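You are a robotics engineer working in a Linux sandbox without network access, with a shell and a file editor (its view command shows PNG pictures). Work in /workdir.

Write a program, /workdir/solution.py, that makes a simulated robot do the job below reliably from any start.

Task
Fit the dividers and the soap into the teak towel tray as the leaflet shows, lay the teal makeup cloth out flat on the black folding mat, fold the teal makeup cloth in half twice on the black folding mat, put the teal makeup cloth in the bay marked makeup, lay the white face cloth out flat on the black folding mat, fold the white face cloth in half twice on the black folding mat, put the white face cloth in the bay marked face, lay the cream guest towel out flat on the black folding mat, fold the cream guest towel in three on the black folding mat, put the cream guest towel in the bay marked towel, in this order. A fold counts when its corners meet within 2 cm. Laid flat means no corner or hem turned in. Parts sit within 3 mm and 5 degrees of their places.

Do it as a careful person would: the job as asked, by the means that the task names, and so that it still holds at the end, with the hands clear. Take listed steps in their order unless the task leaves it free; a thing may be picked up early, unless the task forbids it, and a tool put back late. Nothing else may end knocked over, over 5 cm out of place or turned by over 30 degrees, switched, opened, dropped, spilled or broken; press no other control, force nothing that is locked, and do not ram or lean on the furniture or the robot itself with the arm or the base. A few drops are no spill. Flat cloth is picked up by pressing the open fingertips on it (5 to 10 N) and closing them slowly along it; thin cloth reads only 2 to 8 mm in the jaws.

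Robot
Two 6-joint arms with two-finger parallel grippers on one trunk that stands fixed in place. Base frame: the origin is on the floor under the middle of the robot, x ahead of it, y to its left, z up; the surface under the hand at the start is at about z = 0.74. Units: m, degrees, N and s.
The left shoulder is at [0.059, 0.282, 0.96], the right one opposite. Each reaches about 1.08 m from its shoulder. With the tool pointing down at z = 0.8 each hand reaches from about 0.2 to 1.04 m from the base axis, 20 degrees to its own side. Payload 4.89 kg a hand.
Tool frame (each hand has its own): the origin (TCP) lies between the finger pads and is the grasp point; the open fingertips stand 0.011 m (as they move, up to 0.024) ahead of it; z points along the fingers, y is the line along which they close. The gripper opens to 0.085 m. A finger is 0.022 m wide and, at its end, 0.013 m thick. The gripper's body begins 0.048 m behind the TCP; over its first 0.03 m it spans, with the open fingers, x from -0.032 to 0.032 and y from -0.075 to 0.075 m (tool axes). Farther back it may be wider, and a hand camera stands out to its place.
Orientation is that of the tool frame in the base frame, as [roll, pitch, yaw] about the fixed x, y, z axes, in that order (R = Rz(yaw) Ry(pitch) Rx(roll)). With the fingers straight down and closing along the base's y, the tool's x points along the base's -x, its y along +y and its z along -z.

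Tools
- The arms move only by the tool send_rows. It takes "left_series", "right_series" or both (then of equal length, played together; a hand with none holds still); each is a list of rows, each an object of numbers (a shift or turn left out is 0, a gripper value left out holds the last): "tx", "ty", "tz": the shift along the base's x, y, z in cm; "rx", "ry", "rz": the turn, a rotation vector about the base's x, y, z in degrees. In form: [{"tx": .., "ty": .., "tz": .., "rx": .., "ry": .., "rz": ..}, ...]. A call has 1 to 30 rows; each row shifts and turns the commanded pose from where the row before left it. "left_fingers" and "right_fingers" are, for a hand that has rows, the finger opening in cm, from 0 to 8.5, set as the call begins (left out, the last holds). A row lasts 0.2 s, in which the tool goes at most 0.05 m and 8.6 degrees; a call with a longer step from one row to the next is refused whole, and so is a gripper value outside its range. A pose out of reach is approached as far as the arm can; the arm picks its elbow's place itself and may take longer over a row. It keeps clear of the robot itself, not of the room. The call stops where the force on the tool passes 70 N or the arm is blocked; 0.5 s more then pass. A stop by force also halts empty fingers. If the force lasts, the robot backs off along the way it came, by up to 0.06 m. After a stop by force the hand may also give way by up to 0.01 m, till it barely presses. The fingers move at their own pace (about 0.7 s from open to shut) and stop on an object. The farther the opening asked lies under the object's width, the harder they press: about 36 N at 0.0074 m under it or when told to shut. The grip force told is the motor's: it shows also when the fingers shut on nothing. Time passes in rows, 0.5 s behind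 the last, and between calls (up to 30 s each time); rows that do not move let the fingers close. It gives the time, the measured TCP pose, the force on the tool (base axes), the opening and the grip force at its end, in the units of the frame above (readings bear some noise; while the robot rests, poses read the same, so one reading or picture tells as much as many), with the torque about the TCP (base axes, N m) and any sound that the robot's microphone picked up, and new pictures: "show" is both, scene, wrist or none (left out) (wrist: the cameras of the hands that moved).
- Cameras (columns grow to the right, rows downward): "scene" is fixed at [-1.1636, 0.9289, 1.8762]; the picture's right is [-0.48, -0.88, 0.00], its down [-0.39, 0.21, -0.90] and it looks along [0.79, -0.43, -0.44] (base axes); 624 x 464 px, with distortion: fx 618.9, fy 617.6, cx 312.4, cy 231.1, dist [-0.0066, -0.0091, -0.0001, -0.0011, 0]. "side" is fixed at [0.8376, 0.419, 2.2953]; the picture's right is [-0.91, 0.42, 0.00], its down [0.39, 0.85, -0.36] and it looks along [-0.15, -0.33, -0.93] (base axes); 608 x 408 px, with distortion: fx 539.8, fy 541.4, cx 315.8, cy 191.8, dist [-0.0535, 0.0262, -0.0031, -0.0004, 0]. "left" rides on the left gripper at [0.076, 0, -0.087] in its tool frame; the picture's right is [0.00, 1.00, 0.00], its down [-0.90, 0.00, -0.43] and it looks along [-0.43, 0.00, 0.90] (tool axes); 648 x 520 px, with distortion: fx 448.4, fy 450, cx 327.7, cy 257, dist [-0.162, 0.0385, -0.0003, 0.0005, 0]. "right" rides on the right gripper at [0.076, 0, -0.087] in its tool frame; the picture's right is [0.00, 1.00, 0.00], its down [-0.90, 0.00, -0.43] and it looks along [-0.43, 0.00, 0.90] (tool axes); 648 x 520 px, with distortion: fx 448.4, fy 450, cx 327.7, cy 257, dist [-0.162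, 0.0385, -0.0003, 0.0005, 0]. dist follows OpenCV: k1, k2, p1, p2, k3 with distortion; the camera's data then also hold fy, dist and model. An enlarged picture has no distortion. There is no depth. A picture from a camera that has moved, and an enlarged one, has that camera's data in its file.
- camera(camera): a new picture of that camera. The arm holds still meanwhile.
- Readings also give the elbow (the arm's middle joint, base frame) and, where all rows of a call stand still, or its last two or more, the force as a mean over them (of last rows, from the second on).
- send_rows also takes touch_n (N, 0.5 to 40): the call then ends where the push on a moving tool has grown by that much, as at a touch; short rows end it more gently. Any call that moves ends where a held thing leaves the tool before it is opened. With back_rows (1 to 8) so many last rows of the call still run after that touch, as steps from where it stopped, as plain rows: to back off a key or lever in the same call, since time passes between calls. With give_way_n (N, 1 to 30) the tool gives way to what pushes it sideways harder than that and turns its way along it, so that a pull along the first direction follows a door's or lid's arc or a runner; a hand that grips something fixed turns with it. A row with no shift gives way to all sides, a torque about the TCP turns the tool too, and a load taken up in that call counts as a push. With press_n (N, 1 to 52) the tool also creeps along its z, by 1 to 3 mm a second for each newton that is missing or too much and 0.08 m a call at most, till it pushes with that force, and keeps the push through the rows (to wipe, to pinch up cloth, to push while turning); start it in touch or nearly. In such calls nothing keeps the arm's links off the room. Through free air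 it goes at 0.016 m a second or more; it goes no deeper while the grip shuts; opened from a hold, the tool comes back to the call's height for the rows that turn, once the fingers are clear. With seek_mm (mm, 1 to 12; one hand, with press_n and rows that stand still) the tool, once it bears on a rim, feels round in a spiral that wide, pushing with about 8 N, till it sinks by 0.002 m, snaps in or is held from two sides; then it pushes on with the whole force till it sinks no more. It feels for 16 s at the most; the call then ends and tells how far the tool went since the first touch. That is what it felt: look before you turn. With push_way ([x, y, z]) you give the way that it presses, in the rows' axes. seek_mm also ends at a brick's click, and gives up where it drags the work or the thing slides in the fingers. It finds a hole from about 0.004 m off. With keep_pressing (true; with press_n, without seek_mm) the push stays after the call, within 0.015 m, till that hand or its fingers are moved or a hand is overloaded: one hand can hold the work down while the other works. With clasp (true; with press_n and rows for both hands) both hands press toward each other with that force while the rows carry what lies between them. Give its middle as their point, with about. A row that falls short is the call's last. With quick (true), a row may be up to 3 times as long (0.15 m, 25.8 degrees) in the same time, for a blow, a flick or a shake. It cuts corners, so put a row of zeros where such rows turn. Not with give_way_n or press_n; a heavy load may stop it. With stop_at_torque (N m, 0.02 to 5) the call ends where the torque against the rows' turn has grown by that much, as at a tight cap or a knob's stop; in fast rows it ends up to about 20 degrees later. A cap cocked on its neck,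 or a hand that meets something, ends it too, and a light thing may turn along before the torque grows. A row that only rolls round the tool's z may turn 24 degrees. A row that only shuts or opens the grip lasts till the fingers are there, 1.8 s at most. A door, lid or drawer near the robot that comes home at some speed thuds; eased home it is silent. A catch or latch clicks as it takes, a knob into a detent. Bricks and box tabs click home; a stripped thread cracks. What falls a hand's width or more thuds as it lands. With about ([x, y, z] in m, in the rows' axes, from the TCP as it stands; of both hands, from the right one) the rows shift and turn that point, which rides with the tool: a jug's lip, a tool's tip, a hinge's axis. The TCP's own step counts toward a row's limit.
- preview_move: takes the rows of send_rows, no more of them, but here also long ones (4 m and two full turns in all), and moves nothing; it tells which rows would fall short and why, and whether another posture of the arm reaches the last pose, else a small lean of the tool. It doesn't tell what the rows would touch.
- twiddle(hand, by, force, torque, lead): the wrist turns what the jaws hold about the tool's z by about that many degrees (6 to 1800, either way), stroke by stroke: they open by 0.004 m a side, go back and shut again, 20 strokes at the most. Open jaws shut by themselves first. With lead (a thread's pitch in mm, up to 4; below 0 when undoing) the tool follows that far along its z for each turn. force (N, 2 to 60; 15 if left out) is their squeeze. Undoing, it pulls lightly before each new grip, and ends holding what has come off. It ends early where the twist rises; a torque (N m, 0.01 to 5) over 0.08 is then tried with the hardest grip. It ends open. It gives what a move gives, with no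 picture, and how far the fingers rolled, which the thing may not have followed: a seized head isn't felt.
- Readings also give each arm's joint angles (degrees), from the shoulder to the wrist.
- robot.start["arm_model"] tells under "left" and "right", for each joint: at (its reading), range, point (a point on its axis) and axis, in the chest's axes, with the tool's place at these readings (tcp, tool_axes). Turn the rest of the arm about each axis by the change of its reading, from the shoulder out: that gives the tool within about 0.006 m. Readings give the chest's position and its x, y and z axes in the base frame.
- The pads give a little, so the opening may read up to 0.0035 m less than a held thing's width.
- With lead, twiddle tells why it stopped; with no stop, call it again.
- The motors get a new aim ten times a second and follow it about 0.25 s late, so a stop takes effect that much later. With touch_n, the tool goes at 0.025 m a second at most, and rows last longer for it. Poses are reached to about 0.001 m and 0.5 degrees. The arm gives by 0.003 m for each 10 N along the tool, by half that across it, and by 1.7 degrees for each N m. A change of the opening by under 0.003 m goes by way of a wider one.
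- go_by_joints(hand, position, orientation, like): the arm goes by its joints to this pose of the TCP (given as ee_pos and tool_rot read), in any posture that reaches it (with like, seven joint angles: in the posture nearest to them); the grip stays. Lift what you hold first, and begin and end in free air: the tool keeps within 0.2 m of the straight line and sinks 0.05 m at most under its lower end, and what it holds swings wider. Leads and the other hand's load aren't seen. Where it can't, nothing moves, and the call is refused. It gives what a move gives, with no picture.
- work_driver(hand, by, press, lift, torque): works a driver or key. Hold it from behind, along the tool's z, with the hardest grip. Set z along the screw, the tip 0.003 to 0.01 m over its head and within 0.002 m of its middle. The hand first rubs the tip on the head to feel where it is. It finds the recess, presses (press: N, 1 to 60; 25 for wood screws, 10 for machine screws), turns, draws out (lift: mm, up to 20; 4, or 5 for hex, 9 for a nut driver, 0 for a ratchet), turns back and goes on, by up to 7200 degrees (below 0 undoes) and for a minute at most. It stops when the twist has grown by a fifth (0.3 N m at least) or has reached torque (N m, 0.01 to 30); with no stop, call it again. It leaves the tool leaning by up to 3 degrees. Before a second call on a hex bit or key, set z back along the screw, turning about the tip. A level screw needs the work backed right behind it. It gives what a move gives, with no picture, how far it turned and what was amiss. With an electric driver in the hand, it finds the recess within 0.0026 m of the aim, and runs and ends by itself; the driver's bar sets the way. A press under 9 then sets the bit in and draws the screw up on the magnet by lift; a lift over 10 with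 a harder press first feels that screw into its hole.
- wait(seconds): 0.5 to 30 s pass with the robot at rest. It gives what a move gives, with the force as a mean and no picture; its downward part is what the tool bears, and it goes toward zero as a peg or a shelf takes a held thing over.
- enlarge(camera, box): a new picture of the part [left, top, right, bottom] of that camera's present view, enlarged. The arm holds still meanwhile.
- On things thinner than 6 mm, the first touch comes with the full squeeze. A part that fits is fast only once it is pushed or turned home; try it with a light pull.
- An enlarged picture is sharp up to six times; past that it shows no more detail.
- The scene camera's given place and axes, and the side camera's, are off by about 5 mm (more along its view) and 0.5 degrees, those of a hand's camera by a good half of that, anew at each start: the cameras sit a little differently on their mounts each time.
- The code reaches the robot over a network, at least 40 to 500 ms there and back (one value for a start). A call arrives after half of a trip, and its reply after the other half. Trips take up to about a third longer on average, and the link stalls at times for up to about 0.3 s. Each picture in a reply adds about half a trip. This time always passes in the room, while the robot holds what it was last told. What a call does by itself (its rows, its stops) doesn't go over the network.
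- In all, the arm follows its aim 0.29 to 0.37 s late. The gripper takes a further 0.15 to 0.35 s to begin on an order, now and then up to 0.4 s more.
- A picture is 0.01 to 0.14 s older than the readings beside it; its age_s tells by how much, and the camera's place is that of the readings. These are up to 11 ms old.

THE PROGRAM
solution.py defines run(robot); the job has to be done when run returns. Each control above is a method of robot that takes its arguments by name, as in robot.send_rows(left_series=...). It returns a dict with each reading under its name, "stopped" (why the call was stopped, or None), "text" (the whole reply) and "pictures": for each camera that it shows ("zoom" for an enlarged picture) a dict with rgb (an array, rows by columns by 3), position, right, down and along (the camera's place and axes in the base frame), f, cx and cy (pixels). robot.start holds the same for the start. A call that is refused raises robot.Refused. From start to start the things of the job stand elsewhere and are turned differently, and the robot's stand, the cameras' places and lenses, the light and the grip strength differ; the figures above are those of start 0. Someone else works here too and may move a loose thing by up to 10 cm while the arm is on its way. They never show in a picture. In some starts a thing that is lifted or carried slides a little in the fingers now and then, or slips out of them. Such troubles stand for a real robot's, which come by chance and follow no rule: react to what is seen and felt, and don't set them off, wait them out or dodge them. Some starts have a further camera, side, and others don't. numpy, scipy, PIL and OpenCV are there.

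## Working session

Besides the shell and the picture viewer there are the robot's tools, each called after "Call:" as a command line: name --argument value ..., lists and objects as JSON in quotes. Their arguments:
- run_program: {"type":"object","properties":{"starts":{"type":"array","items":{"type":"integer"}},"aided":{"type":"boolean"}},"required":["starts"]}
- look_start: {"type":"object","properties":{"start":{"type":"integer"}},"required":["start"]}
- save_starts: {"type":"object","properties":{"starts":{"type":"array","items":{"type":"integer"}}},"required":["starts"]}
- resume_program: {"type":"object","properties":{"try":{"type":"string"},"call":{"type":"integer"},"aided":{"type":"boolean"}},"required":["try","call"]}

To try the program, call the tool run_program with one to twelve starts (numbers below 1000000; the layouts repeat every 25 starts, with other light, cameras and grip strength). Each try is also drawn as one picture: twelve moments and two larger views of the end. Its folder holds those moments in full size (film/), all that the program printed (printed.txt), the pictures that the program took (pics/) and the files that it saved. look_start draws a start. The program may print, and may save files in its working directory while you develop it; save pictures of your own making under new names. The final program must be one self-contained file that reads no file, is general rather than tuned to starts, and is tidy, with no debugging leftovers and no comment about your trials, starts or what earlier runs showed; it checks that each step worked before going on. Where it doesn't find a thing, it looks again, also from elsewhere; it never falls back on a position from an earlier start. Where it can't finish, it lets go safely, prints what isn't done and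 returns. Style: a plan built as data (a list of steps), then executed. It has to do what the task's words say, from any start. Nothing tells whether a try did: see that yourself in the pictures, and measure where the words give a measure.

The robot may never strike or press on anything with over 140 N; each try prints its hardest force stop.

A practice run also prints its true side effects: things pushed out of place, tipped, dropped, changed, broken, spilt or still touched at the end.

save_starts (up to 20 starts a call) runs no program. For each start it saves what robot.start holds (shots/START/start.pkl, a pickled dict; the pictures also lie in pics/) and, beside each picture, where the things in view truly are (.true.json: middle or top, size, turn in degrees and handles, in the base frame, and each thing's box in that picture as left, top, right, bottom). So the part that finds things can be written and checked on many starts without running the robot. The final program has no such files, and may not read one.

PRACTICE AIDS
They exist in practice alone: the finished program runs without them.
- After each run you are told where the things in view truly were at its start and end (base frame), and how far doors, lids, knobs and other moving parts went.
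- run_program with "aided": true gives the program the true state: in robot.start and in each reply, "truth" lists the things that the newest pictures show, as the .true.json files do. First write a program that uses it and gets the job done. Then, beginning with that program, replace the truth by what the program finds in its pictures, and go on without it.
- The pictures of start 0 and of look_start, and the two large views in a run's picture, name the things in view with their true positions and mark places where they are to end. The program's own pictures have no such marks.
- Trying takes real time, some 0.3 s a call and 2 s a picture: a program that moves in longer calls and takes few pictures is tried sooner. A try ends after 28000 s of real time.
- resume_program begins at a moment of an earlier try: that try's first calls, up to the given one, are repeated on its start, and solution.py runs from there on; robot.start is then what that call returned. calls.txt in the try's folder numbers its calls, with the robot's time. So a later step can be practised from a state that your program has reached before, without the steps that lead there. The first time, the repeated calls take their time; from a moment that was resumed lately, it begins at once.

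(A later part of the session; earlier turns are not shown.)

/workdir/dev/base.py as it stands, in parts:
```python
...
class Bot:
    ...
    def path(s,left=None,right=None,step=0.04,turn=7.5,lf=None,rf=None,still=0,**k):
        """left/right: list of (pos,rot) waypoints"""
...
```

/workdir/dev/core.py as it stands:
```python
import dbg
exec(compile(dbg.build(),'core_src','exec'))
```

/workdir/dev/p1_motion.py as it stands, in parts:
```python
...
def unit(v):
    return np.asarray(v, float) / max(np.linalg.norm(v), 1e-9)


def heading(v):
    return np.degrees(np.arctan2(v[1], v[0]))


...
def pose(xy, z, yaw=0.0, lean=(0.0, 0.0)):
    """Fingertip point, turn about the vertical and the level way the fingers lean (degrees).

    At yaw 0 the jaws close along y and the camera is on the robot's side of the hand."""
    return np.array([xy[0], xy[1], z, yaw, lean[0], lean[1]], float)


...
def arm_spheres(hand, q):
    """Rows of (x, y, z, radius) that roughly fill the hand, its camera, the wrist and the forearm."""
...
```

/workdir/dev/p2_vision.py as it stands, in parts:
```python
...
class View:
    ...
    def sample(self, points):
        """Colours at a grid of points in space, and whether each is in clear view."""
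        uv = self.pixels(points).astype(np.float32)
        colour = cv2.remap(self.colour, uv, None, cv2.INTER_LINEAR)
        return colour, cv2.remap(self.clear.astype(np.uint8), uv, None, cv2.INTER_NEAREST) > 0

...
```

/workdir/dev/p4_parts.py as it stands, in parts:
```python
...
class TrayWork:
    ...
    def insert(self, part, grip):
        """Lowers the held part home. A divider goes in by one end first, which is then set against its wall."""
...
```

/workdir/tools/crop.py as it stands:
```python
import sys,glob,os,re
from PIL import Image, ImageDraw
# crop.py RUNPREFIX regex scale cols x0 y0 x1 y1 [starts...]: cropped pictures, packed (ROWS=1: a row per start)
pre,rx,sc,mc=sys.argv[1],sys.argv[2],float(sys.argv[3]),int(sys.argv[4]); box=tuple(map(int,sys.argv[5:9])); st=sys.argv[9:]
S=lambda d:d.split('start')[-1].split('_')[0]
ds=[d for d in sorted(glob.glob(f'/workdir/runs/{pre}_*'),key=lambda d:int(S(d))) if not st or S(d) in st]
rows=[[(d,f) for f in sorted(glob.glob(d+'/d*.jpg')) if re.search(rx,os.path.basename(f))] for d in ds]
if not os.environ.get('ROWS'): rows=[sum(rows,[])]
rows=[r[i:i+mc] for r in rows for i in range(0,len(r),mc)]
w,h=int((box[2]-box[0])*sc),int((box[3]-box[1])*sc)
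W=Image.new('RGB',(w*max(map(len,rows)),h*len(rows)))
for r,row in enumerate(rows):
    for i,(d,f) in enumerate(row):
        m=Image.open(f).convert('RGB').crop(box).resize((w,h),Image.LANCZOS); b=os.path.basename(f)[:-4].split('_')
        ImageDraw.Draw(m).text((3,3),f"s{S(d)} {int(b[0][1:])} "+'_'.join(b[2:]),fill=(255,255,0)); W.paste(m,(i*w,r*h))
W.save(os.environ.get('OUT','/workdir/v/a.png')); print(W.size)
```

View /workdir/v/a.png

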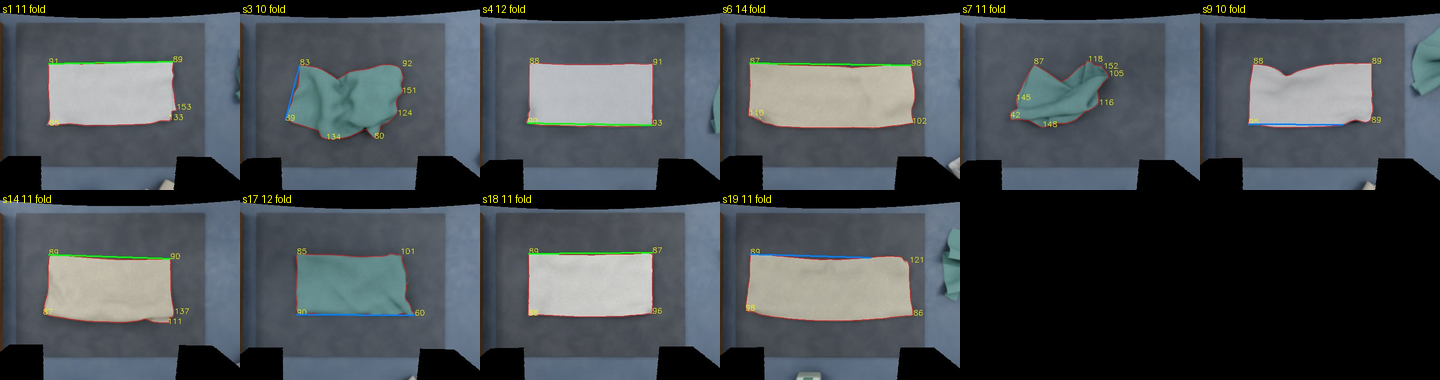

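```bash
cd /workdir; grep -h "PROBE" -A9 runs/016_start{4,18}/log.txt | cut -c1-200 | head -64
```

```text
# PROBE F [0.645 0.039]
123 t=329.8 (3) 6 {'right_fingers': 4.0} L [0.6169,0.2738,0.8894] [-180,35,90] F[0.0,0.6,0.1] w0.0199 g0.0 R [0.644,0.0414,0.8263] [-172,0,180] F[-0.6,0.2,-0.4] w0.0404 g0.0 
124 t=331.4 (2) 3  R [0.6461,0.0414,0.7734] [-172,0,-180] F[0.1,0.2,0.1] w0.0404 g0.0 
125 t=333.4 (4) 5 {'press_n': 7} R [0.6458,0.0411,0.7688] [-172,0,-180] F[-1.7,-0.3,8.6] w0.0404 g0.3 
# torque [0.21, 0.08, 0.02]
126 t=336.0 (9) 4 {'right_fingers': 0, 'press_n': 7} R [0.6467,0.0402,0.7718] [-172,1,-180] F[-1.3,-2.7,8.4] w0.0012 g38.6 
127 t=337.1 (6) 1 {'right_fingers': 0} R [0.6467,0.0402,0.7718] [-172,0,-180] F[-2.4,-3.4,7.3] w0.0012 g38.6 
128 t=338.9 (7) 4  R [0.6457,0.0243,0.8181] [-172,0,-180] F[0.2,0.1,-0.2] w0.0012 g38.2 
129 camera {'camera': 'left'}
130 camera {'camera': 'right'}
--
# PROBE M [ 0.645 -0.174]
136 t=349.8 (3) 6 {'right_fingers': 4.0} L [0.6175,0.2731,0.8902] [-180,34,90] F[0.3,0.3,0.5] w0.0199 g0.0 R [0.6441,-0.1772,0.8261] [178,0,-180] F[0.2,-0.6,-0.7] w0.0405 g0.1 
137 t=351.4 (1) 3  R [0.6456,-0.1751,0.7744] [177,0,-180] F[-0.3,0.3,-0.2] w0.0405 g0.0 
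138 t=353.3 (5) 5 {'press_n': 7} R [0.646,-0.1741,0.7663] [178,0,-180] F[-3.2,-0.5,10.8] w0.0405 g0.6 
# torque [-0.23, 0.05, 0.03]
139 t=354.9 (7) 3 {'right_fingers': 3.0, 'press_n': 7} R [0.6461,-0.1705,0.7674] [178,0,-180] F[-1.6,-4.1,6.9] w0.0293 g1.2 
140 t=356.5 (8) 3 {'right_fingers': 2.0, 'press_n': 7} R [0.646,-0.1647,0.7681] [178,0,180] F[-1.1,-1.4,8.0] w0.0194 g0.1 
141 t=358.1 (7) 3 {'right_fingers': 1.0, 'press_n': 7} R [0.6461,-0.16,0.7685] [178,0,180] F[0.1,-3.0,7.7] w0.0113 g8.9 
142 t=360.9 (15) 4 {'right_fingers': 0, 'press_n': 7} R [0.6462,-0.159,0.7685] [177,0,-180] F[-1.2,-0.5,7.7] w0.004 g39.1 
143 t=362.1 (9) 1 {'right_fingers': 0} R [0.6462,-0.159,0.7685] [177,0,-180] F[-1.1,-0.1,6.0] w0.004 g39.1 
--
# PROBE N [ 0.691 -0.118]
152 t=377.7 (4) 12 {'right_fingers': 4.0} L [0.6123,0.2723,0.8892] [180,35,90] F[0.1,-0.5,0.2] w0.0199 g0.1 R [0.6915,-0.118,0.8243] [-180,0,-90] F[0.1,-0.8,0.4] w0.04 g0.0 
153 t=379.2 (3) 3  R [0.6924,-0.1187,0.7743] [-180,0,-90] F[-0.5,0.6,0.5] w0.04 g0.1 
154 t=381.2 (5) 5 {'press_n': 7} R [0.6929,-0.1191,0.7669] [180,0,-90] F[-1.7,-1.0,9.5] w0.0402 g1.5 
# torque [-0.02, 0.29, 0.04]
155 t=382.8 (5) 3 {'right_fingers': 3.0, 'press_n': 7} R [0.6882,-0.1185,0.7686] [-180,0,-90] F[1.3,-0.7,5.9] w0.0295 g0.3 
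156 t=384.4 (5) 3 {'right_fingers': 2.0, 'press_n': 7} R [0.683,-0.1185,0.7691] [-180,0,-90] F[1.2,-0.9,8.0] w0.0195 g0.1 
157 t=386.0 (6) 3 {'right_fingers': 1.0, 'press_n': 7} R [0.678,-0.1183,0.7692] [-180,0,-90] F[2.1,-1.0,5.7] w0.0106 g2.8 
158 t=392.5 (25) 4 {'right_fingers': 0, 'press_n': 7} R [0.6772,-0.1184,0.769] [-180,0,-90] F[-1.9,-0.6,7.6] w0.0026 g7.8 
159 t=393.7 (4) 1 {'right_fingers': 0} R [0.6772,-0.1184,0.769] [-180,0,-90] F[-3.0,-1.2,9.5] w0.0026 g6.5 
--
# PROBE H [ 0.657 -0.028]
168 t=408.9 (4) 12 {'right_fingers': 6.0} L [0.6179,0.2746,0.8901] [180,35,90] F[-0.1,0.3,-0.2] w0.0199 g0.1 R [0.6574,-0.0283,0.8263] [180,0,-90] F[-0.1,0.4,0.0] w0.0604 g0.1 
169 t=410.5 (3) 3  R [0.6564,-0.0266,0.7737] [-180,0,-90] F[-0.4,0.1,0.1] w0.0604 g0.0 
170 t=413.1 (12) 5 {'press_n': 30} R [0.658,-0.0266,0.7632] [-180,0,-90] F[-4.6,-3.0,27.9] w0.0624 g9.6 
# torque [-0.05, 0.38, -0.03]
171 t=419.7 (25) 4 {'right_fingers': 0, 'press_n': 30} R [0.6591,-0.0253,0.7688] [-179,0,-90] F[-0.4,0.2,29.1] w0.0026 g11.3 
172 t=420.9 (5) 1 {'right_fingers': 0} R [0.6591,-0.0253,0.7688] [-179,0,-90] F[-1.3,-0.6,29.6] w0.0026 g10.5 
173 t=422.7 (8) 4  R [0.6418,-0.0257,0.8022] [180,0,-90] F[0.0,0.1,0.1] w0.0025 g9.2 
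174 camera {'camera': 'left'}
175 camera {'camera': 'right'}
--
# PROBE N [ 0.595 -0.078]
152 t=330.2 (2) 6 {'left_fingers': 4.0} L [0.5939,-0.0763,0.8269] [180,0,180] F[0.4,0.1,0.1] w0.0403 g0.1 R [0.5693,-0.313,0.8914] [-180,35,-90] F[0.0,0.1,-0.1] w0.0194 g0.1 
153 t=331.6 (2) 3  L [0.595,-0.0775,0.7739] [-180,0,-180] F[0.1,0.6,-1.0] w0.0403 g0.1 
154 t=333.3 (4) 5 {'press_n': 7} L [0.5949,-0.0782,0.7669] [180,0,-180] F[-1.0,0.7,8.9] w0.0411 g1.4 
# torque [0.24, 0.09, 0.02]
155 t=334.7 (5) 3 {'left_fingers': 3.0, 'press_n': 7} L [0.5954,-0.0726,0.7682] [-180,1,-180] F[2.1,0.1,5.5] w0.0303 g0.1 
156 t=336.7 (8) 3 {'left_fingers': 2.0, 'press_n': 7} L [0.595,-0.0685,0.7689] [-180,0,-180] F[-1.6,-3.0,7.9] w0.0183 g0.8 
157 t=338.0 (6) 3 {'left_fingers': 1.0, 'press_n': 7} L [0.5952,-0.0636,0.7689] [-180,0,-180] F[0.7,-4.1,7.0] w0.0097 g0.4 
158 t=344.4 (24) 4 {'left_fingers': 0, 'press_n': 7} L [0.5949,-0.0631,0.7692] [-180,0,-180] F[-1.1,-0.7,7.1] w0.0032 g12.6 
159 t=345.3 (4) 1 {'left_fingers': 0} L [0.5949,-0.0631,0.7692] [-180,0,-180] F[-1.3,-1.5,5.9] w0.0032 g11.7 
--
# PROBE H [0.595 0.097]
168 t=355.5 (2) 6 {'left_fingers': 6.0} L [0.5931,0.0942,0.8276] [180,0,-180] F[0.4,0.2,0.5] w0.0603 g0.0 R [0.5618,-0.3129,0.8911] [-180,35,-90] F[0.0,0.2,0.1] w0.0194 g0.1 
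169 t=356.9 (1) 3  L [0.5952,0.0988,0.7738] [180,0,-180] F[-0.7,0.1,-0.6] w0.0603 g0.0 
170 t=359.4 (8) 5 {'press_n': 30} L [0.5953,0.0989,0.7633] [180,0,-180] F[-6.9,1.9,27.7] w0.0619 g8.1 
# torque [0.36, 0.1, 0.02]
171 t=365.8 (29) 4 {'left_fingers': 0, 'press_n': 30} L [0.5975,0.0996,0.7689] [-180,1,-180] F[0.1,3.0,29.7] w0.0032 g13.0 
172 t=366.8 (6) 1 {'left_fingers': 0} L [0.5975,0.0996,0.7689] [-180,1,-180] F[0.6,3.6,29.7] w0.0032 g12.5 
173 t=368.3 (7) 4  L [0.5951,0.0835,0.8054] [-180,0,-180] F[0.1,1.0,-0.1] w0.0028 g11.2 
174 camera {'camera': 'right'}
```

```bash
cd /workdir; for s in 0 1 2 3 4 6 7 9 14 17 18 19; do echo "s$s: $(grep -E '^# (STATE|TROUBLE)' runs/016_start$s/log.txt | awk '{ if ($2=="STATE") printf "%s:%s ", $3,$5; else printf "[%s %s %s %s] ", $4,$5,$6,$7}')"; done; ROWS=1 python tools/crop.py 016 '_(v|drag|part|stretch|fail|g\d\w+)\.jpg' 0.3 11 100 20 640 460 0 1 2 3 4 6 7 9
```

```text
s0: None:0.31 drag:0.36 part:0.37 stretch:0.36 part:0.47 part:0.44 [pinch is empty ] part:0.45 part:0.47 drag:0.4 part:0.6 
s1: None:0.36 [in row 19 (left] drag:0.22 drag:0.3 part:0.45 part:0.57 [pinch is empty ] whole:0.59 [pinch is empty ] whole:0.6 whole:0.93 part:0.85 whole:0.95 
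s2: None:0.27 drag:0.4 part:0.61 part:0.74 part:0.63 [pinch is empty ] [arm fell short of] part:0.65 part:0.56 drag:0.46 stretch:0.52 
s3: None:0.29 drag:0.43 part:0.56 whole:0.92 [pinch is empty ] whole:0.91 [pinch is empty ] whole:0.91 [pinch is empty ] whole:0.92 [pinch is empty ] whole:0.9 [in row 4 (left] whole:0.72 
s4: None:0.35 drag:0.35 drag:0.44 part:0.47 part:0.6 whole:0.41 part:0.55 part:0.93 whole:0.97 
s6: None:0.26 drag:0.4 [in row 4 (left] part:0.43 part:0.57 part:0.89 [pinch is empty ] whole:0.9 [pinch is empty ] whole:0.9 part:0.91 part:0.98 
s7: None:0.27 drag:0.41 [arm fell short of] part:0.41 part:0.53 [pinch is empty ] whole:0.51 whole:0.47 part:0.41 drag:0.38 part:0.56 part:0.51 
s9: None:0.32 drag:0.33 part:0.71 part:0.76 part:0.93 whole:0.97 [pinch is empty ] whole:0.94 whole:0.91 [pinch is empty ] whole:0.91 
s14: None:0.25 drag:0.33 part:0.51 part:0.43 part:0.54 stretch:0.42 drag:0.4 part:0.43 part:0.52 part:0.92 
s17: None:0.3 drag:0.44 part:0.45 part:0.78 [in row 4 (left] whole:0.67 part:0.54 part:0.67 drag:0.41 stretch:0.5 part:0.8 whole:0.77 
s18: None:0.39 drag:0.58 part:0.79 whole:0.86 [pinch is empty ] whole:0.85 [pinch is empty ] whole:0.82 [pinch is empty ] whole:0.81 drag:0.46 stretch:0.49 part:0.96 
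s19: None:0.24 drag:0.36 stretch:0.51 part:0.53 part:0.75 part:0.83 whole:0.98 [pinch is empty ] whole:0.96 whole:0.95 [pinch is empty ] whole:0.94 
(1782, 1188)
```

View /workdir/v/a.png

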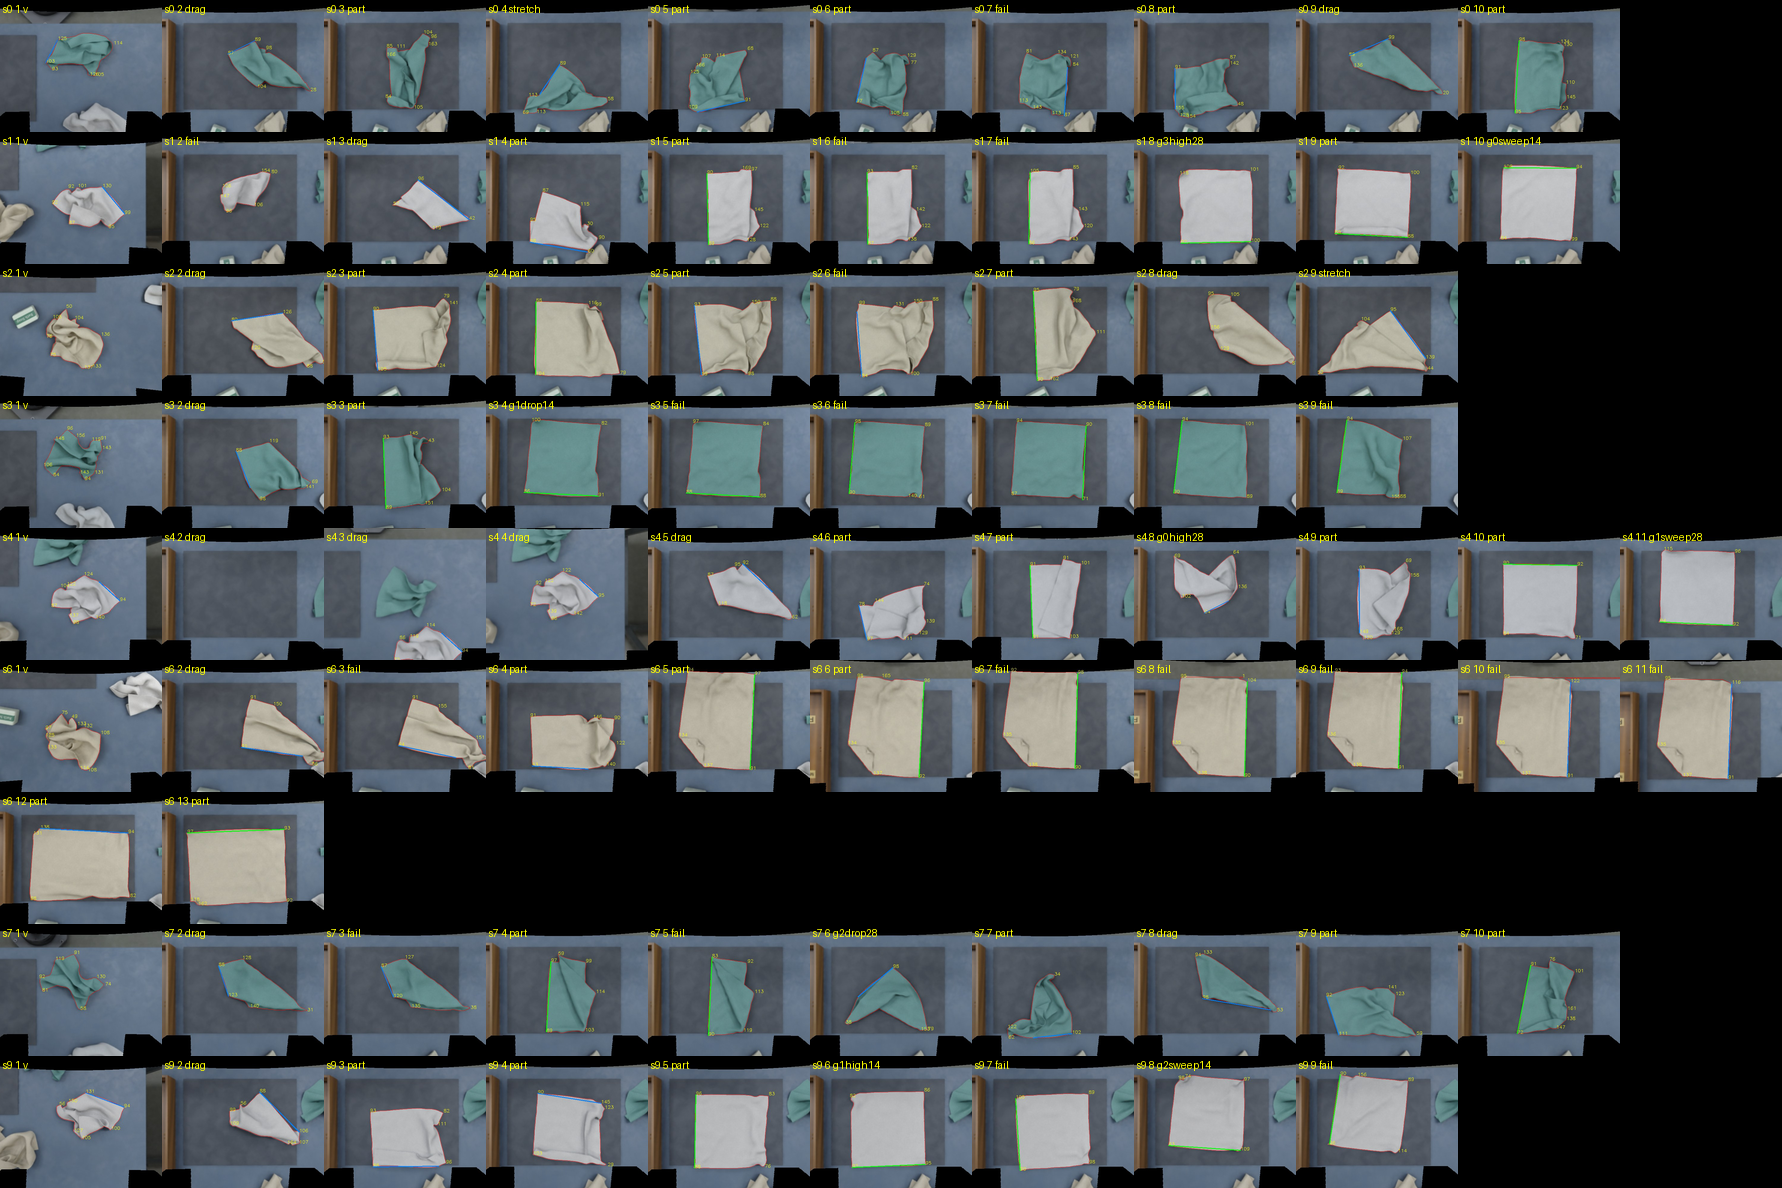

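```bash
cd /workdir; cat > /tmp/st.py <<'E'
import re,glob,sys
rows=[]
for d in sorted(glob.glob('runs/01[26]_*')):
    L=[l for l in open(d+'/log.txt') if re.match(r'\d+ t=',l)]
    def P(l):
        t=float(re.search(r't=([\d.]+)',l).group(1))
        hs={m[0]:(eval(m[1]),eval(m[2]),eval(m[3]),float(m[4]),float(m[5])) for m in re.findall(r'([LR]) (\[.*?\]) (\[.*?\]) F(\[.*?\]) w([-\d.]+) g([-\d.]+)',l)}
        return t,hs
    for i,l in enumerate(L):
        if 'press_n' in l and re.search(r"fingers': 0[,}]",l) and i+2<len(L):
            t0,a=P(L[i-1]); t1,b=P(l); t2,c=P(L[i+1]); t3,e=P(L[i+2])
            for h in b:
                if h in a and h in c:
                    rows.append((round(t1-t0,1),len(b),a[h][2][2],a[h][3],a[h][4],'->',b[h][3],b[h][4],'next',"re" if re.search(r"fingers': 0[,}]",L[i+1]) else 'mv',c[h][3],c[h][4],d[5:]))
import collections
fast=[r for r in rows if r[0]<4.5]; slow=[r for r in rows if r[0]>=4.5]
print(len(fast),len(slow))
import random; random.seed(1)
print('fast'); [print(*r) for r in random.sample(fast,22)]
print('slow'); [print(*r) for r in random.sample(slow,40)]
E
python /tmp/st.py
```

```text
214 168
fast
2.2 2 7.6 0.0317 0.3 -> 0.0 35.9 next re 0.0 34.9 012_start19
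2.2 2 8.7 0.0404 1.2 -> 0.0023 44.0 next mv 0.0023 43.8 016_start19
2.7 1 7.1 0.0404 0.8 -> 0.0031 40.0 next re 0.0031 39.4 016_start7
2.5 1 9.1 0.0411 2.2 -> 0.0023 27.9 next re 0.0023 27.5 016_start6
3.9 1 9.0 0.0457 1.1 -> 0.0021 34.7 next re 0.0021 35.0 012_start1
2.5 2 8.6 0.0318 0.6 -> 0.0021 39.5 next re 0.0021 40.1 012_start7
2.4 1 8.0 0.0408 1.4 -> 0.0021 43.5 next re 0.0021 43.4 012_start19
2.0 1 7.6 0.0092 3.6 -> 0.0057 22.7 next re 0.0057 23.3 016_start17
2.4 1 1.1 0.0395 0.0 -> 0.0026 28.0 next re 0.0026 27.9 016_start6
2.2 2 6.6 0.0322 1.0 -> 0.0086 30.4 next mv 0.0023 30.4 016_start14
3.2 1 0.1 0.0407 0.3 -> 0.0048 30.0 next mv 0.0037 29.5 016_start17
2.4 2 9.5 0.0327 0.9 -> 0.0 23.3 next mv 0.036 0.2 016_start3
2.1 2 8.9 0.022 0.7 -> 0.0 27.8 next mv 0.0257 0.0 016_start1
2.4 2 9.4 0.0328 1.4 -> 0.0024 38.7 next re 0.0024 38.9 012_start4
2.2 2 8.7 0.032 0.1 -> 0.0023 30.0 next re 0.0023 29.8 012_start18
2.1 1 18.0 0.0412 3.9 -> 0.004 30.5 next re 0.004 29.8 016_start17
2.5 2 7.2 0.033 0.0 -> 0.0026 35.9 next re 0.0026 34.6 012_start1
2.1 1 7.4 0.026 0.7 -> 0.0018 34.6 next mv 0.0016 34.5 016_start1
2.2 2 4.5 0.04 0.6 -> 0.0024 30.5 next mv 0.0024 30.7 016_start14
2.3 1 8.8 0.0405 0.8 -> 0.0014 43.7 next re 0.0014 43.6 016_start19
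3.2 1 6.8 0.0408 0.6 -> 0.0028 15.7 next re 0.0028 15.8 012_start0
2.3 1 8.0 0.0404 0.9 -> 0.0033 28.4 next re 0.0033 28.6 016_start3
slow
6.6 2 9.5 0.0261 0.1 -> 0.0 11.1 next mv 0.0302 0.1 016_start3
6.4 2 6.0 0.0326 0.7 -> 0.0043 5.7 next mv 0.0021 29.9 016_start17
6.3 2 6.8 0.0321 0.4 -> 0.008 15.7 next mv 0.002 31.0 016_start14
6.7 2 9.0 0.0329 0.1 -> 0.0064 32.7 next mv 0.0024 16.1 016_start7
6.7 2 8.5 0.033 0.8 -> 0.0022 27.5 next re 0.0022 27.5 012_start6
6.3 2 10.9 0.0222 1.2 -> 0.0001 0.4 next mv 0.0257 0.1 016_start18
6.3 2 7.5 0.0319 0.6 -> 0.0025 30.0 next re 0.0025 29.5 012_start18
6.3 2 8.8 0.0317 0.3 -> 0.0025 34.1 next re 0.0025 35.0 012_start1
6.3 2 8.2 0.0322 0.3 -> 0.003 13.8 next re 0.003 13.8 012_start1
6.7 2 9.5 0.0321 0.5 -> 0.0022 28.0 next mv 0.0022 28.1 016_start6
6.3 2 6.9 0.0326 1.0 -> 0.0027 6.6 next re 0.0027 6.3 012_start1
6.3 2 8.5 0.0359 0.9 -> 0.0039 4.6 next mv 0.0024 44.3 016_start19
6.4 2 7.7 0.0325 0.7 -> 0.0037 3.5 next mv 0.0018 30.6 016_start14
6.6 2 7.4 0.0317 0.2 -> 0.0028 9.5 next mv 0.0028 9.5 016_start3
6.4 2 7.1 0.0265 0.9 -> 0.0012 26.9 next mv 0.0302 0.1 016_start9
6.6 2 7.9 0.0223 0.9 -> 0.0002 21.0 next mv 0.0263 0.1 016_start6
6.3 2 7.4 0.0318 0.1 -> 0.0056 5.8 next mv 0.0019 31.3 016_start14
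6.6 2 10.3 0.0299 0.4 -> 0.0005 0.9 next mv 0.0305 0.0 016_start3
6.5 1 5.7 0.0106 2.8 -> 0.0026 7.8 next re 0.0026 6.5 016_start4
6.7 1 9.0 0.0358 0.9 -> 0.0021 12.5 next mv 0.0021 12.0 016_start6
6.3 2 6.2 0.0323 0.2 -> 0.0025 31.5 next mv 0.0025 30.8 016_start14
6.4 2 8.4 0.0314 0.2 -> 0.0071 23.6 next mv 0.0016 43.3 016_start19
6.6 2 7.4 0.0323 0.4 -> 0.0053 5.4 next mv 0.0023 39.5 016_start7
6.3 1 2.5 0.0297 0.1 -> 0.0032 5.5 next mv 0.0013 40.1 016_start9
6.5 1 9.0 0.061 2.5 -> 0.0034 12.7 next re 0.0034 12.6 016_start3
6.3 2 7.5 0.0321 0.2 -> 0.0062 6.0 next mv 0.0018 29.8 016_start17
6.4 2 12.4 0.0255 0.1 -> 0.0 0.0 next mv 0.0298 0.0 016_start9
6.4 2 13.0 0.0327 1.8 -> 0.003 34.4 next mv 0.003 34.8 016_start2
6.7 2 10.3 0.0321 1.1 -> 0.0042 5.2 next re 0.0042 5.8 012_start6
6.3 2 7.3 0.0221 0.3 -> 0.0 27.1 next mv 0.026 0.0 016_start1
6.3 2 8.9 0.0324 0.6 -> 0.0025 29.6 next mv 0.0025 30.2 016_start17
6.6 2 2.3 0.0322 0.3 -> 0.0052 9.8 next re 0.0052 9.6 012_start7
6.4 1 7.0 0.0097 0.4 -> 0.0032 12.6 next re 0.0032 11.7 016_start18
6.7 2 5.1 0.0324 0.6 -> 0.0073 5.5 next mv 0.0002 20.1 016_start6
6.4 2 6.8 0.0321 0.6 -> 0.0037 39.6 next mv 0.0029 39.7 016_start9
6.7 2 10.3 0.0328 0.6 -> 0.0024 28.2 next mv 0.0024 27.9 016_start6
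6.3 1 8.9 0.0365 0.7 -> 0.0029 7.8 next mv 0.0029 7.7 016_start1
6.4 2 8.2 0.0323 0.4 -> 0.0 3.7 next mv 0.0361 0.0 016_start18
6.0 2 8.5 0.0229 0.6 -> 0.0016 29.8 next mv 0.0016 29.6 016_start17
6.6 1 27.9 0.0624 9.6 -> 0.0026 11.3 next re 0.0026 10.5 016_start4
```

```bash
cd /workdir; grep -n "fell short" -B9 runs/016_start7/log.txt | cut -c1-260; echo; grep -n "fell short" -B9 runs/016_start2/log.txt | cut -c1-260; grep -c "no route" runs/016_start*/log.txt
```

```text
26-21 t=46.4 (25) 30  L [0.6148,0.1818,0.7756] [-180,0,-115] F[0.5,-0.9,-0.4] w0.0027 g39.9 
27-22 t=48.3 (5) 1 {'left_fingers': 3.5} L [0.6146,0.1816,0.7756] [-180,0,-115] F[0.7,-0.7,1.5] w0.035 g0.0 
28-23 t=49.8 (2) 2  L [0.6106,0.1816,0.847] [180,0,-115] F[0.0,1.1,0.0] w0.035 g0.1 
29-24 t=54.0 (4) 16 {'right_fingers': 8.5} L [0.3999,0.3995,1.0441] [180,0,120] F[0.3,0.1,-0.1] w0.035 g0.1 R [0.5975,-0.022,1.1357] [-180,-14,180] F[0.4,0.1,-0.9] w0.0853 g0.1 
30-25 camera {'camera': 'right'}
31-# STATE drag 0 0.41 area 256 sides [277.  81. 327.   4.] diag [276. 329.]
32-# spread [ 0.464 -0.094] [ 0.566 -0.06 ] 0.107 False 18 {'right': 0, 'left': -180} [1. 0.] {'w': 0.032, 'depth': 0.018, 'inset': 0.014, 'tilt': 0, 'rel': 'drop'}
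33-26 t=60.9 (6) 13 {'left_fingers': 3.2, 'right_fingers': 3.2} L [0.5426,-0.0423,0.8242] [176,6,15] F[-20.6,23.7,-5.4] w0.0322 g0.1 R [0.4734,-0.0805,0.8315] [175,11,-165] F[20.4,-24.9,3.9] w0.032 g0.0 
34-27 t=62.6 (3) 3  L [0.5328,-0.0356,0.7728] [-180,10,16] F[-34.5,44.6,-15.8] w0.0322 g0.0 R [0.4743,-0.0799,0.7815] [177,12,-164] F[34.7,-44.0,15.5] w0.032 g0.1 
35:# TROUBLE an arm fell short of its aim

95-71 t=174.4 (5) 4 {'press_n': 7} R [0.583,-0.3141,0.7739] [-180,5,-90] F[-0.4,-7.2,5.4] w0.0361 g0.2 
96-72 t=176.6 (7) 4 {'right_fingers': 0, 'press_n': 7} R [0.5831,-0.3141,0.7731] [-180,5,-90] F[0.8,-9.0,4.1] w0.0 g28.7 
97-# pinched 0.032 [('right', 0.0, 28.7, 4)]
98-73 t=177.9 (4) 3 {'right_fingers': 3.6} R [0.5821,-0.314,0.7887] [180,3,-90] F[1.8,-9.4,-3.3] w0.0362 g0.1 
99-# TROUBLE the pinch is empty
100-74 t=179.5 (5) 1 {'left_fingers': 1.69, 'right_fingers': 5.12} L [0.5858,-0.2226,0.7691] [180,5,90] F[-0.2,7.9,6.6] w0.0167 g0.0 R [0.5821,-0.3142,0.789] [180,3,-91] F[0.6,-8.7,-4.0] w0.0506 g0.1 
101-75 t=181.1 (3) 4  L [0.5828,-0.2226,0.9209] [180,4,90] F[-0.8,0.6,0.0] w0.0167 g0.1 
102-76 t=182.4 (2) 3  R [0.581,-0.3149,0.9104] [180,1,-91] F[3.2,-3.1,-35.5] w0.0506 g0.2 
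103-77 t=185.8 (3) 12 {'right_fingers': 8.5} L [0.4456,0.2035,1.0219] [-180,-3,120] F[0.4,0.6,-0.1] w0.0167 g0.0 R [0.7008,-0.2202,1.1496] [-180,-12,-180] F[0.4,0.4,0.4] w0.0848 g0.1 
104:# TROUBLE an arm fell short of its aim
runs/016_start0/log.txt:0
runs/016_start1/log.txt:2
runs/016_start14/log.txt:4
runs/016_start17/log.txt:0
runs/016_start18/log.txt:0
runs/016_start19/log.txt:0
runs/016_start2/log.txt:5
runs/016_start3/log.txt:0
runs/016_start4/log.txt:0
runs/016_start6/log.txt:0
runs/016_start7/log.txt:0
runs/016_start9/log.txt:0
```

```bash
cd /workdir; cat > /tmp/gap.py <<'E'
import re,glob,sys; sys.path.insert(0,'dev')
import numpy as np, core
from core import *
def topose(p,r):
    turn=Rotation.from_euler('xyz',r,degrees=True); axis=turn.apply([0,0,1])
    lean=unit(axis[:2])*np.degrees(np.arccos(np.clip(-axis[2],-1,1)))
    up=Rotation.from_rotvec([-lean[1],lean[0],0],degrees=True)*turn
    tip=np.array(p)+TIP*axis
    return pose(tip,tip[2],heading(-up.apply([1,0,0])),lean)
out=[]
for d in sorted(glob.glob('runs/0*')):
    try: L=[l for l in open(d+'/log.txt') if re.match(r'\d+ t=',l)]
    except: continue
    if int(d[5:8])<int(sys.argv[1]) : continue
    for l in L:
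        hs={m[0]:(eval(m[1]),eval(m[2]),np.array(eval(m[3]))) for m in re.findall(r'([LR]) (\[.*?\]) (\[.*?\]) F(\[.*?\]) w([-\d.]+) g([-\d.]+)',l)}
        if len(hs)==2:
            P={'left':topose(*hs['L'][:2]),'right':topose(*hs['R'][:2])}
            a,b=(arm_spheres(h,P[h]) for h in HANDS)
            D=spatial.distance.cdist(a[:,:3],b[:,:3])-a[:,3:]-b[:,3]; i,j=np.unravel_index(D.argmin(),D.shape)
            if D.min()<0.035 or min(np.linalg.norm(hs['L'][2][:2]),np.linalg.norm(hs['R'][2][:2]))>7:
                out.append((round(D.min(),3),(i//7,i%7),(j//7,j%7),hs['L'][2],hs['R'][2],round(np.linalg.norm(P['left'][:2]-P['right'][:2]),3),round(heading(P['left'][:2]-P['right'][:2])),round(P['left'][2],2),d[5:],l.split()[0]))
for o in sorted(out,key=lambda o:o[0])[:70]: print(*[str(x).replace('np.int64','') for x in o])
E
python /tmp/gap.py 7
```

```text
-0.025 ((4), (0)) ((4), (6)) [-2.8  0.5 -1.6] [ 2.5 -0.9  0.2] 0.086 160 0.88 008_start16 41
-0.025 ((4), (0)) ((4), (6)) [-2.1  0.9  0.3] [ 2.4 -1.   1.3] 0.086 160 0.88 008_start16 42
-0.016 ((4), (6)) ((4), (0)) [ 0.7 -0.1  0.4] [0.2 0.2 0.4] 0.074 16 0.83 008_start10 65
-0.015 ((4), (6)) ((4), (0)) [-1.  -0.1  0.3] [ 0.5 -0.3  0. ] 0.075 16 0.83 008_start10 64
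-0.013 ((4), (0)) ((4), (6)) [-18.5   2.4  -2.6] [18.5 -2.   2.8] 0.078 160 0.89 008_start10 31
-0.013 ((4), (0)) ((4), (6)) [-17.5   1.4  -3. ] [17.1 -1.3  4.5] 0.079 160 0.89 008_start10 32
-0.012 ((4), (0)) ((4), (1)) [-0.2 -0.1  0.9] [-0.4 -0.3 -1.2] 0.145 -180 0.87 007_start3 13
-0.012 ((4), (0)) ((4), (1)) [0.1 0.2 0.1] [0.4 0.2 0.2] 0.145 -180 0.87 007_start3 14
-0.007 ((4), (0)) ((4), (6)) [ 0.3 -0.3  0.2] [ 0.5 -0.5 -0.6] 0.187 176 0.76 007_start7 38
-0.007 ((4), (0)) ((4), (6)) [-0.7  0.1 -0.5] [ 0.  -0.4  0.3] 0.186 176 0.85 007_start7 46
-0.007 ((4), (0)) ((4), (6)) [-0.2  0.2  0.2] [-0.1 -0.2 -0.4] 0.187 176 0.85 007_start7 47
-0.006 ((4), (6)) ((2), (0)) [-0.5  0.4 -0.1] [-1.  -0.4 -0.6] 0.138 3 0.82 011_start1 76
-0.005 ((4), (0)) ((4), (6)) [ 0.7 -0.7 -0.6] [ 0.  -0.3  0.8] 0.187 176 0.76 007_start7 41
-0.004 ((4), (6)) ((4), (0)) [-1.5 -0.4 -1.3] [1.9 0.4 0.9] 0.085 10 0.79 008_start10 42
-0.003 ((4), (6)) ((4), (0)) [-0.1  0.3  0.7] [ 0.  -0.4 -0.7] 0.086 10 0.79 008_start10 43
0.006 ((4), (0)) ((4), (6)) [ 0.7 -0.7  0.2] [0.  0.  0.2] 0.131 171 0.76 007_start3 31
0.007 ((4), (6)) ((4), (0)) [ 0.   0.6 -0.8] [ 0.8 -0.4 -0.3] 0.089 5 0.76 008_start10 37
0.008 ((4), (6)) ((4), (0)) [0.6 0.5 8.4] [-2.  -1.4  6.5] 0.089 5 0.75 008_start10 40
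0.009 ((4), (0)) ((4), (6)) [-0.4 -0.3  6.9] [1.2 0.8 7.5] 0.13 171 0.74 007_start3 34
0.009 ((4), (0)) ((4), (6)) [ 6.1 -4.3  6.9] [-1.8 -5.7  8.2] 0.198 180 0.75 007_start3 47
0.009 ((4), (6)) ((4), (0)) [0.4 0.3 0.1] [-0.6 -0.3 -0.1] 0.089 5 0.81 008_start10 36
0.009 ((4), (6)) ((4), (0)) [0.  3.5 8. ] [ 3.4 -2.8  7.9] 0.087 6 0.75 008_start10 41
0.009 ((4), (0)) ((6), (2)) [0.5 0.  0.3] [-0.3 -0.4  0.1] 0.231 -168 0.8 012_start2 93
0.01 ((4), (0)) ((4), (6)) [1.1 1.3 3.9] [1.2 6.4 8.7] 0.13 171 0.75 007_start3 35
0.012 ((4), (0)) ((4), (6)) [-0.4 -1.   0. ] [-0.1  0.5 -0.1] 0.201 179 0.76 007_start3 43
0.012 ((4), (0)) ((4), (6)) [-0.5  0.3  0. ] [ 2.3 -4.8 10.8] 0.179 145 0.75 016_start14 99
0.012 ((2), (0)) ((2), (0)) [0.7 0.8 7.7] [-1.2 -2.   6.7] 0.058 115 0.75 016_start4 80
0.012 ((4), (0)) ((4), (6)) [0.9 0.2 0.2] [ 0.6 -0.3  0.2] 0.213 -178 0.8 016_start9 71
0.013 ((4), (0)) ((4), (6)) [-0.9  0.9  6.2] [-2.  -0.6  8.2] 0.2 180 0.74 007_start3 46
0.013 ((4), (0)) ((4), (6)) [-0.3 -0.6  0.4] [ 0.7 -0.1  0.1] 0.114 158 0.8 016_start14 39
0.013 ((4), (0)) ((4), (6)) [ 0.  -3.1  7.5] [-0.4 -2.8  5.6] 0.118 157 0.75 016_start14 91
0.013 ((2), (0)) ((2), (0)) [-1.2  1.8 -0.1] [ 1.3 -1.4 -0.3] 0.066 114 0.75 016_start17 27
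0.013 ((2), (0)) ((2), (0)) [-2.   5.6  7.9] [ 1.2 -4.6  3.7] 0.064 114 0.75 016_start17 28
0.013 ((2), (0)) ((2), (0)) [ 0.3  1.  -0.5] [-0.4 -1.  -1.1] 0.066 90 0.77 016_start2 89
0.013 ((2), (0)) ((2), (0)) [-0.1 -0.3  3.2] [ 0.  -4.1  9.9] 0.06 117 0.75 016_start4 79
0.014 ((2), (0)) ((2), (0)) [-2.   0.9  7.9] [-2.   0.1  6.3] 0.055 77 0.75 016_start14 52
0.014 ((4), (0)) ((4), (6)) [0.2 1.3 5.5] [-1.7 -0.2  6.6] 0.119 157 0.75 016_start14 90
0.014 ((4), (0)) ((4), (6)) [-1.3  1.2  7.4] [ 0.4 -0.2 -0.1] 0.176 145 0.74 016_start14 100
0.014 ((4), (0)) ((4), (6)) [2.1 2.1 7.5] [-1.  -2.7  8.5] 0.175 145 0.74 016_start14 101
0.014 ((2), (0)) ((2), (0)) [-0.8  4.5  6.8] [ 1.2 -3.9  6. ] 0.063 114 0.75 016_start17 29
0.014 ((4), (6)) ((4), (0)) [ 0.1 -0.4 -0.2] [-0.2 -0.9 -0.1] 0.07 -1 0.81 016_start2 83
0.014 ((2), (0)) ((2), (0)) [-0.3  2.   0.5] [ 0.5 -1.5 -0.4] 0.066 90 0.77 016_start2 88
0.014 ((2), (0)) ((2), (0)) [0.6 0.  0.9] [-0.9  0.2 -0.1] 0.061 116 0.81 016_start4 77
0.014 ((2), (0)) ((2), (0)) [ 0.1 -0.1  0. ] [-0.5  0.3  0.5] 0.055 88 0.77 016_start4 82
0.014 ((2), (0)) ((2), (0)) [ 0.2  0.3 -0.4] [0.2 0.9 0.3] 0.055 89 0.77 016_start4 83
0.014 ((4), (6)) ((4), (0)) [ 0.7 -1.9  5.6] [ 0.9 -1.6  6.7] 0.184 1 0.74 016_start4 90
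0.014 ((4), (0)) ((4), (6)) [ 0.3 -5.1  6.6] [ 1.9 -4.2  6.9] 0.192 179 0.74 016_start4 100
0.015 ((4), (6)) ((4), (0)) [ 0.1  0.4 -0.7] [-0.4 -0.2  0.2] 0.207 1 0.76 007_start6 26
0.015 ((2), (0)) ((2), (0)) [ 0.1 -0.4 -0.3] [ 0.9 -0.2 -0.9] 0.071 45 0.81 008_start12 21
0.015 ((4), (0)) ((4), (6)) [0.  3.3 7.2] [ 2.3 -0.3  6.6] 0.122 167 0.75 016_start0 76
0.015 ((4), (0)) ((4), (6)) [-4.3  0.8  7.9] [-0.3 -0.4  6.5] 0.117 159 0.74 016_start14 41
0.015 ((4), (0)) ((4), (6)) [-1.5 -2.7  5.7] [0.7 0.1 7.2] 0.117 160 0.75 016_start14 42
0.015 ((4), (0)) ((4), (6)) [-0.1  0.1  1.8] [0.2 0.6 0.2] 0.12 157 0.75 016_start14 89
0.015 ((4), (0)) ((4), (6)) [ 0.  -1.4  1. ] [0.2 0.8 0.8] 0.178 145 0.81 016_start14 98
0.015 ((2), (0)) ((2), (0)) [ 0.3 -0.1  0.4] [ 0.5 -0.8 -0.5] 0.064 89 1.07 016_start17 30
0.015 ((4), (0)) ((4), (0)) [ 0.4  0.2 -0.3] [-0.1 -0.7  0. ] 0.125 91 1.07 016_start18 43
0.015 ((4), (6)) ((4), (0)) [-0.4  0.4  0.8] [-4.1 -1.6  7.1] 0.089 13 0.74 016_start4 55
0.015 ((4), (6)) ((4), (0)) [0.3 1.9 5.8] [1.3 1.1 8.4] 0.182 2 0.75 016_start4 66
0.015 ((2), (0)) ((2), (0)) [-1.4 -1.1  3.5] [ 0.  -0.4 -0.4] 0.061 117 0.75 016_start4 78
0.015 ((4), (6)) ((4), (0)) [ 1.1 -0.1 -0.8] [-0.1  0.6  0.1] 0.185 1 0.75 016_start4 88
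0.015 ((4), (6)) ((4), (0)) [-2.3  1.7  9.2] [-3.8 -1.1  9.4] 0.185 1 0.74 016_start4 89
0.015 ((2), (0)) ((2), (0)) [-34.5  44.6 -15.8] [ 34.7 -44.   15.5] 0.064 39 0.75 016_start7 27
0.015 ((2), (0)) ((2), (0)) [-35.9  45.1 -15. ] [ 36.2 -44.5  15.3] 0.065 39 0.75 016_start7 28
0.015 ((2), (0)) ((2), (0)) [-0.1  2.7  1.3] [ 1.1 -2.9 -2.2] 0.074 90 0.77 016_start7 38
0.015 ((4), (0)) ((4), (6)) [-1.2  0.1 -0.2] [0.1 0.4 0.2] 0.215 -179 0.77 016_start9 75
0.016 ((2), (0)) ((2), (0)) [ 0.1 -0.7 -0.9] [-0.5 -1.2 -0.8] 0.07 45 0.81 008_start12 20
0.016 ((2), (0)) ((2), (0)) [ 0.2 -1.6 -1.4] [0.3 1.2 1.2] 0.068 90 1.07 016_start0 33
0.016 ((2), (0)) ((2), (0)) [-0.6 -2.1 -0.6] [0.  1.4 1.5] 0.068 90 0.77 016_start0 34
0.016 ((2), (0)) ((2), (0)) [-0.1 -0.2 -0.1] [-0.6 -0.2 -0.9] 0.069 90 0.77 016_start0 35
0.016 ((2), (0)) ((2), (0)) [ 0.  0. -1.] [-0.8 -0.9  0.6] 0.069 90 0.84 016_start0 36
```

```bash
cd /workdir; ls runs/016_start7/film runs/016_start2/film | head -40; sed -n 84,96p runs/016_start2/log.txt | cut -c1-230; python -c "
from PIL import Image
import glob
fs=sorted(glob.glob('runs/016_start7/film/*'))
print(Image.open(fs[0]).size)"
```

```text
runs/016_start2/film:
00_0s.png
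01_19s.png
02_41s.png
03_62s.png
04_83s.png
05_103s.png
06_120s.png
07_145s.png
08_181s.png
09_226s.png
10_269s.png
11_305s.png

runs/016_start7/film:
00_0s.png
01_22s.png
02_54s.png
03_72s.png
04_104s.png
05_129s.png
06_168s.png
07_203s.png
08_257s.png
09_305s.png
10_382s.png
11_430s.png
64 camera {'camera': 'right'}
# STATE part 0.174 0.63 area 511 sides [253. 235. 166. 251.] diag [292. 342.]
# no route [ 0.564 -0.326] [ 0.796 -0.302]
# spread [ 0.565 -0.209] [ 0.564 -0.326] 0.117 False 90 {'right': 0, 'left': -180} [1. 0.] {'w': 0.032, 'depth': 0.018, 'inset': 0.014, 'tilt': 0, 'rel': 'drop'}
65 t=161.2 (4) 12 {'left_fingers': 3.2, 'right_fingers': 3.2} L [0.5814,-0.2217,0.8272] [180,4,90] F[-2.4,6.0,-0.9] w0.0321 g0.1 R [0.5833,-0.3151,0.8258] [180,4,-90] F[1.5,-5.5,1.3] w0.0319 g0.1 
66 t=162.6 (2) 3  L [0.5833,-0.2222,0.7743] [179,5,89] F[-4.2,7.9,1.7] w0.0321 g0.0 R [0.582,-0.3142,0.7738] [180,4,-91] F[5.3,-7.7,-2.7] w0.0319 g0.0 
67 t=164.2 (5) 4 {'press_n': 7} L [0.5832,-0.2224,0.7685] [180,5,89] F[-5.0,8.5,6.3] w0.0321 g0.5 R [0.5825,-0.314,0.7683] [-180,4,-91] F[3.6,-7.9,4.9] w0.0322 g0.6 
68 t=170.5 (24) 4 {'left_fingers': 0, 'right_fingers': 0, 'press_n': 7} L [0.5836,-0.2228,0.7691] [180,5,90] F[-3.7,9.5,5.7] w0.0039 g4.4 R [0.5827,-0.3142,0.7688] [180,5,-90] F[3.4,-8.9,7.5] w0.0001 g2.2 
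# pinched 0.032 [('left', 0.0039, 4.4, 4), ('right', 0.0001, 2.2, 4)]
69 t=171.9 (6) 3 {'right_fingers': 3.6} R [0.5806,-0.3131,0.7895] [-180,4,-90] F[0.0,-8.1,-3.4] w0.0361 g0.1 
70 t=172.8 (4) 1  R [0.5833,-0.3143,0.7756] [-180,5,-90] F[-0.7,-8.7,6.6] w0.0361 g0.0 
71 t=174.4 (5) 4 {'press_n': 7} R [0.583,-0.3141,0.7739] [-180,5,-90] F[-0.4,-7.2,5.4] w0.0361 g0.2 
72 t=176.6 (7) 4 {'right_fingers': 0, 'press_n': 7} R [0.5831,-0.3141,0.7731] [-180,5,-90] F[0.8,-9.0,4.1] w0.0 g28.7 
(640, 400)
```

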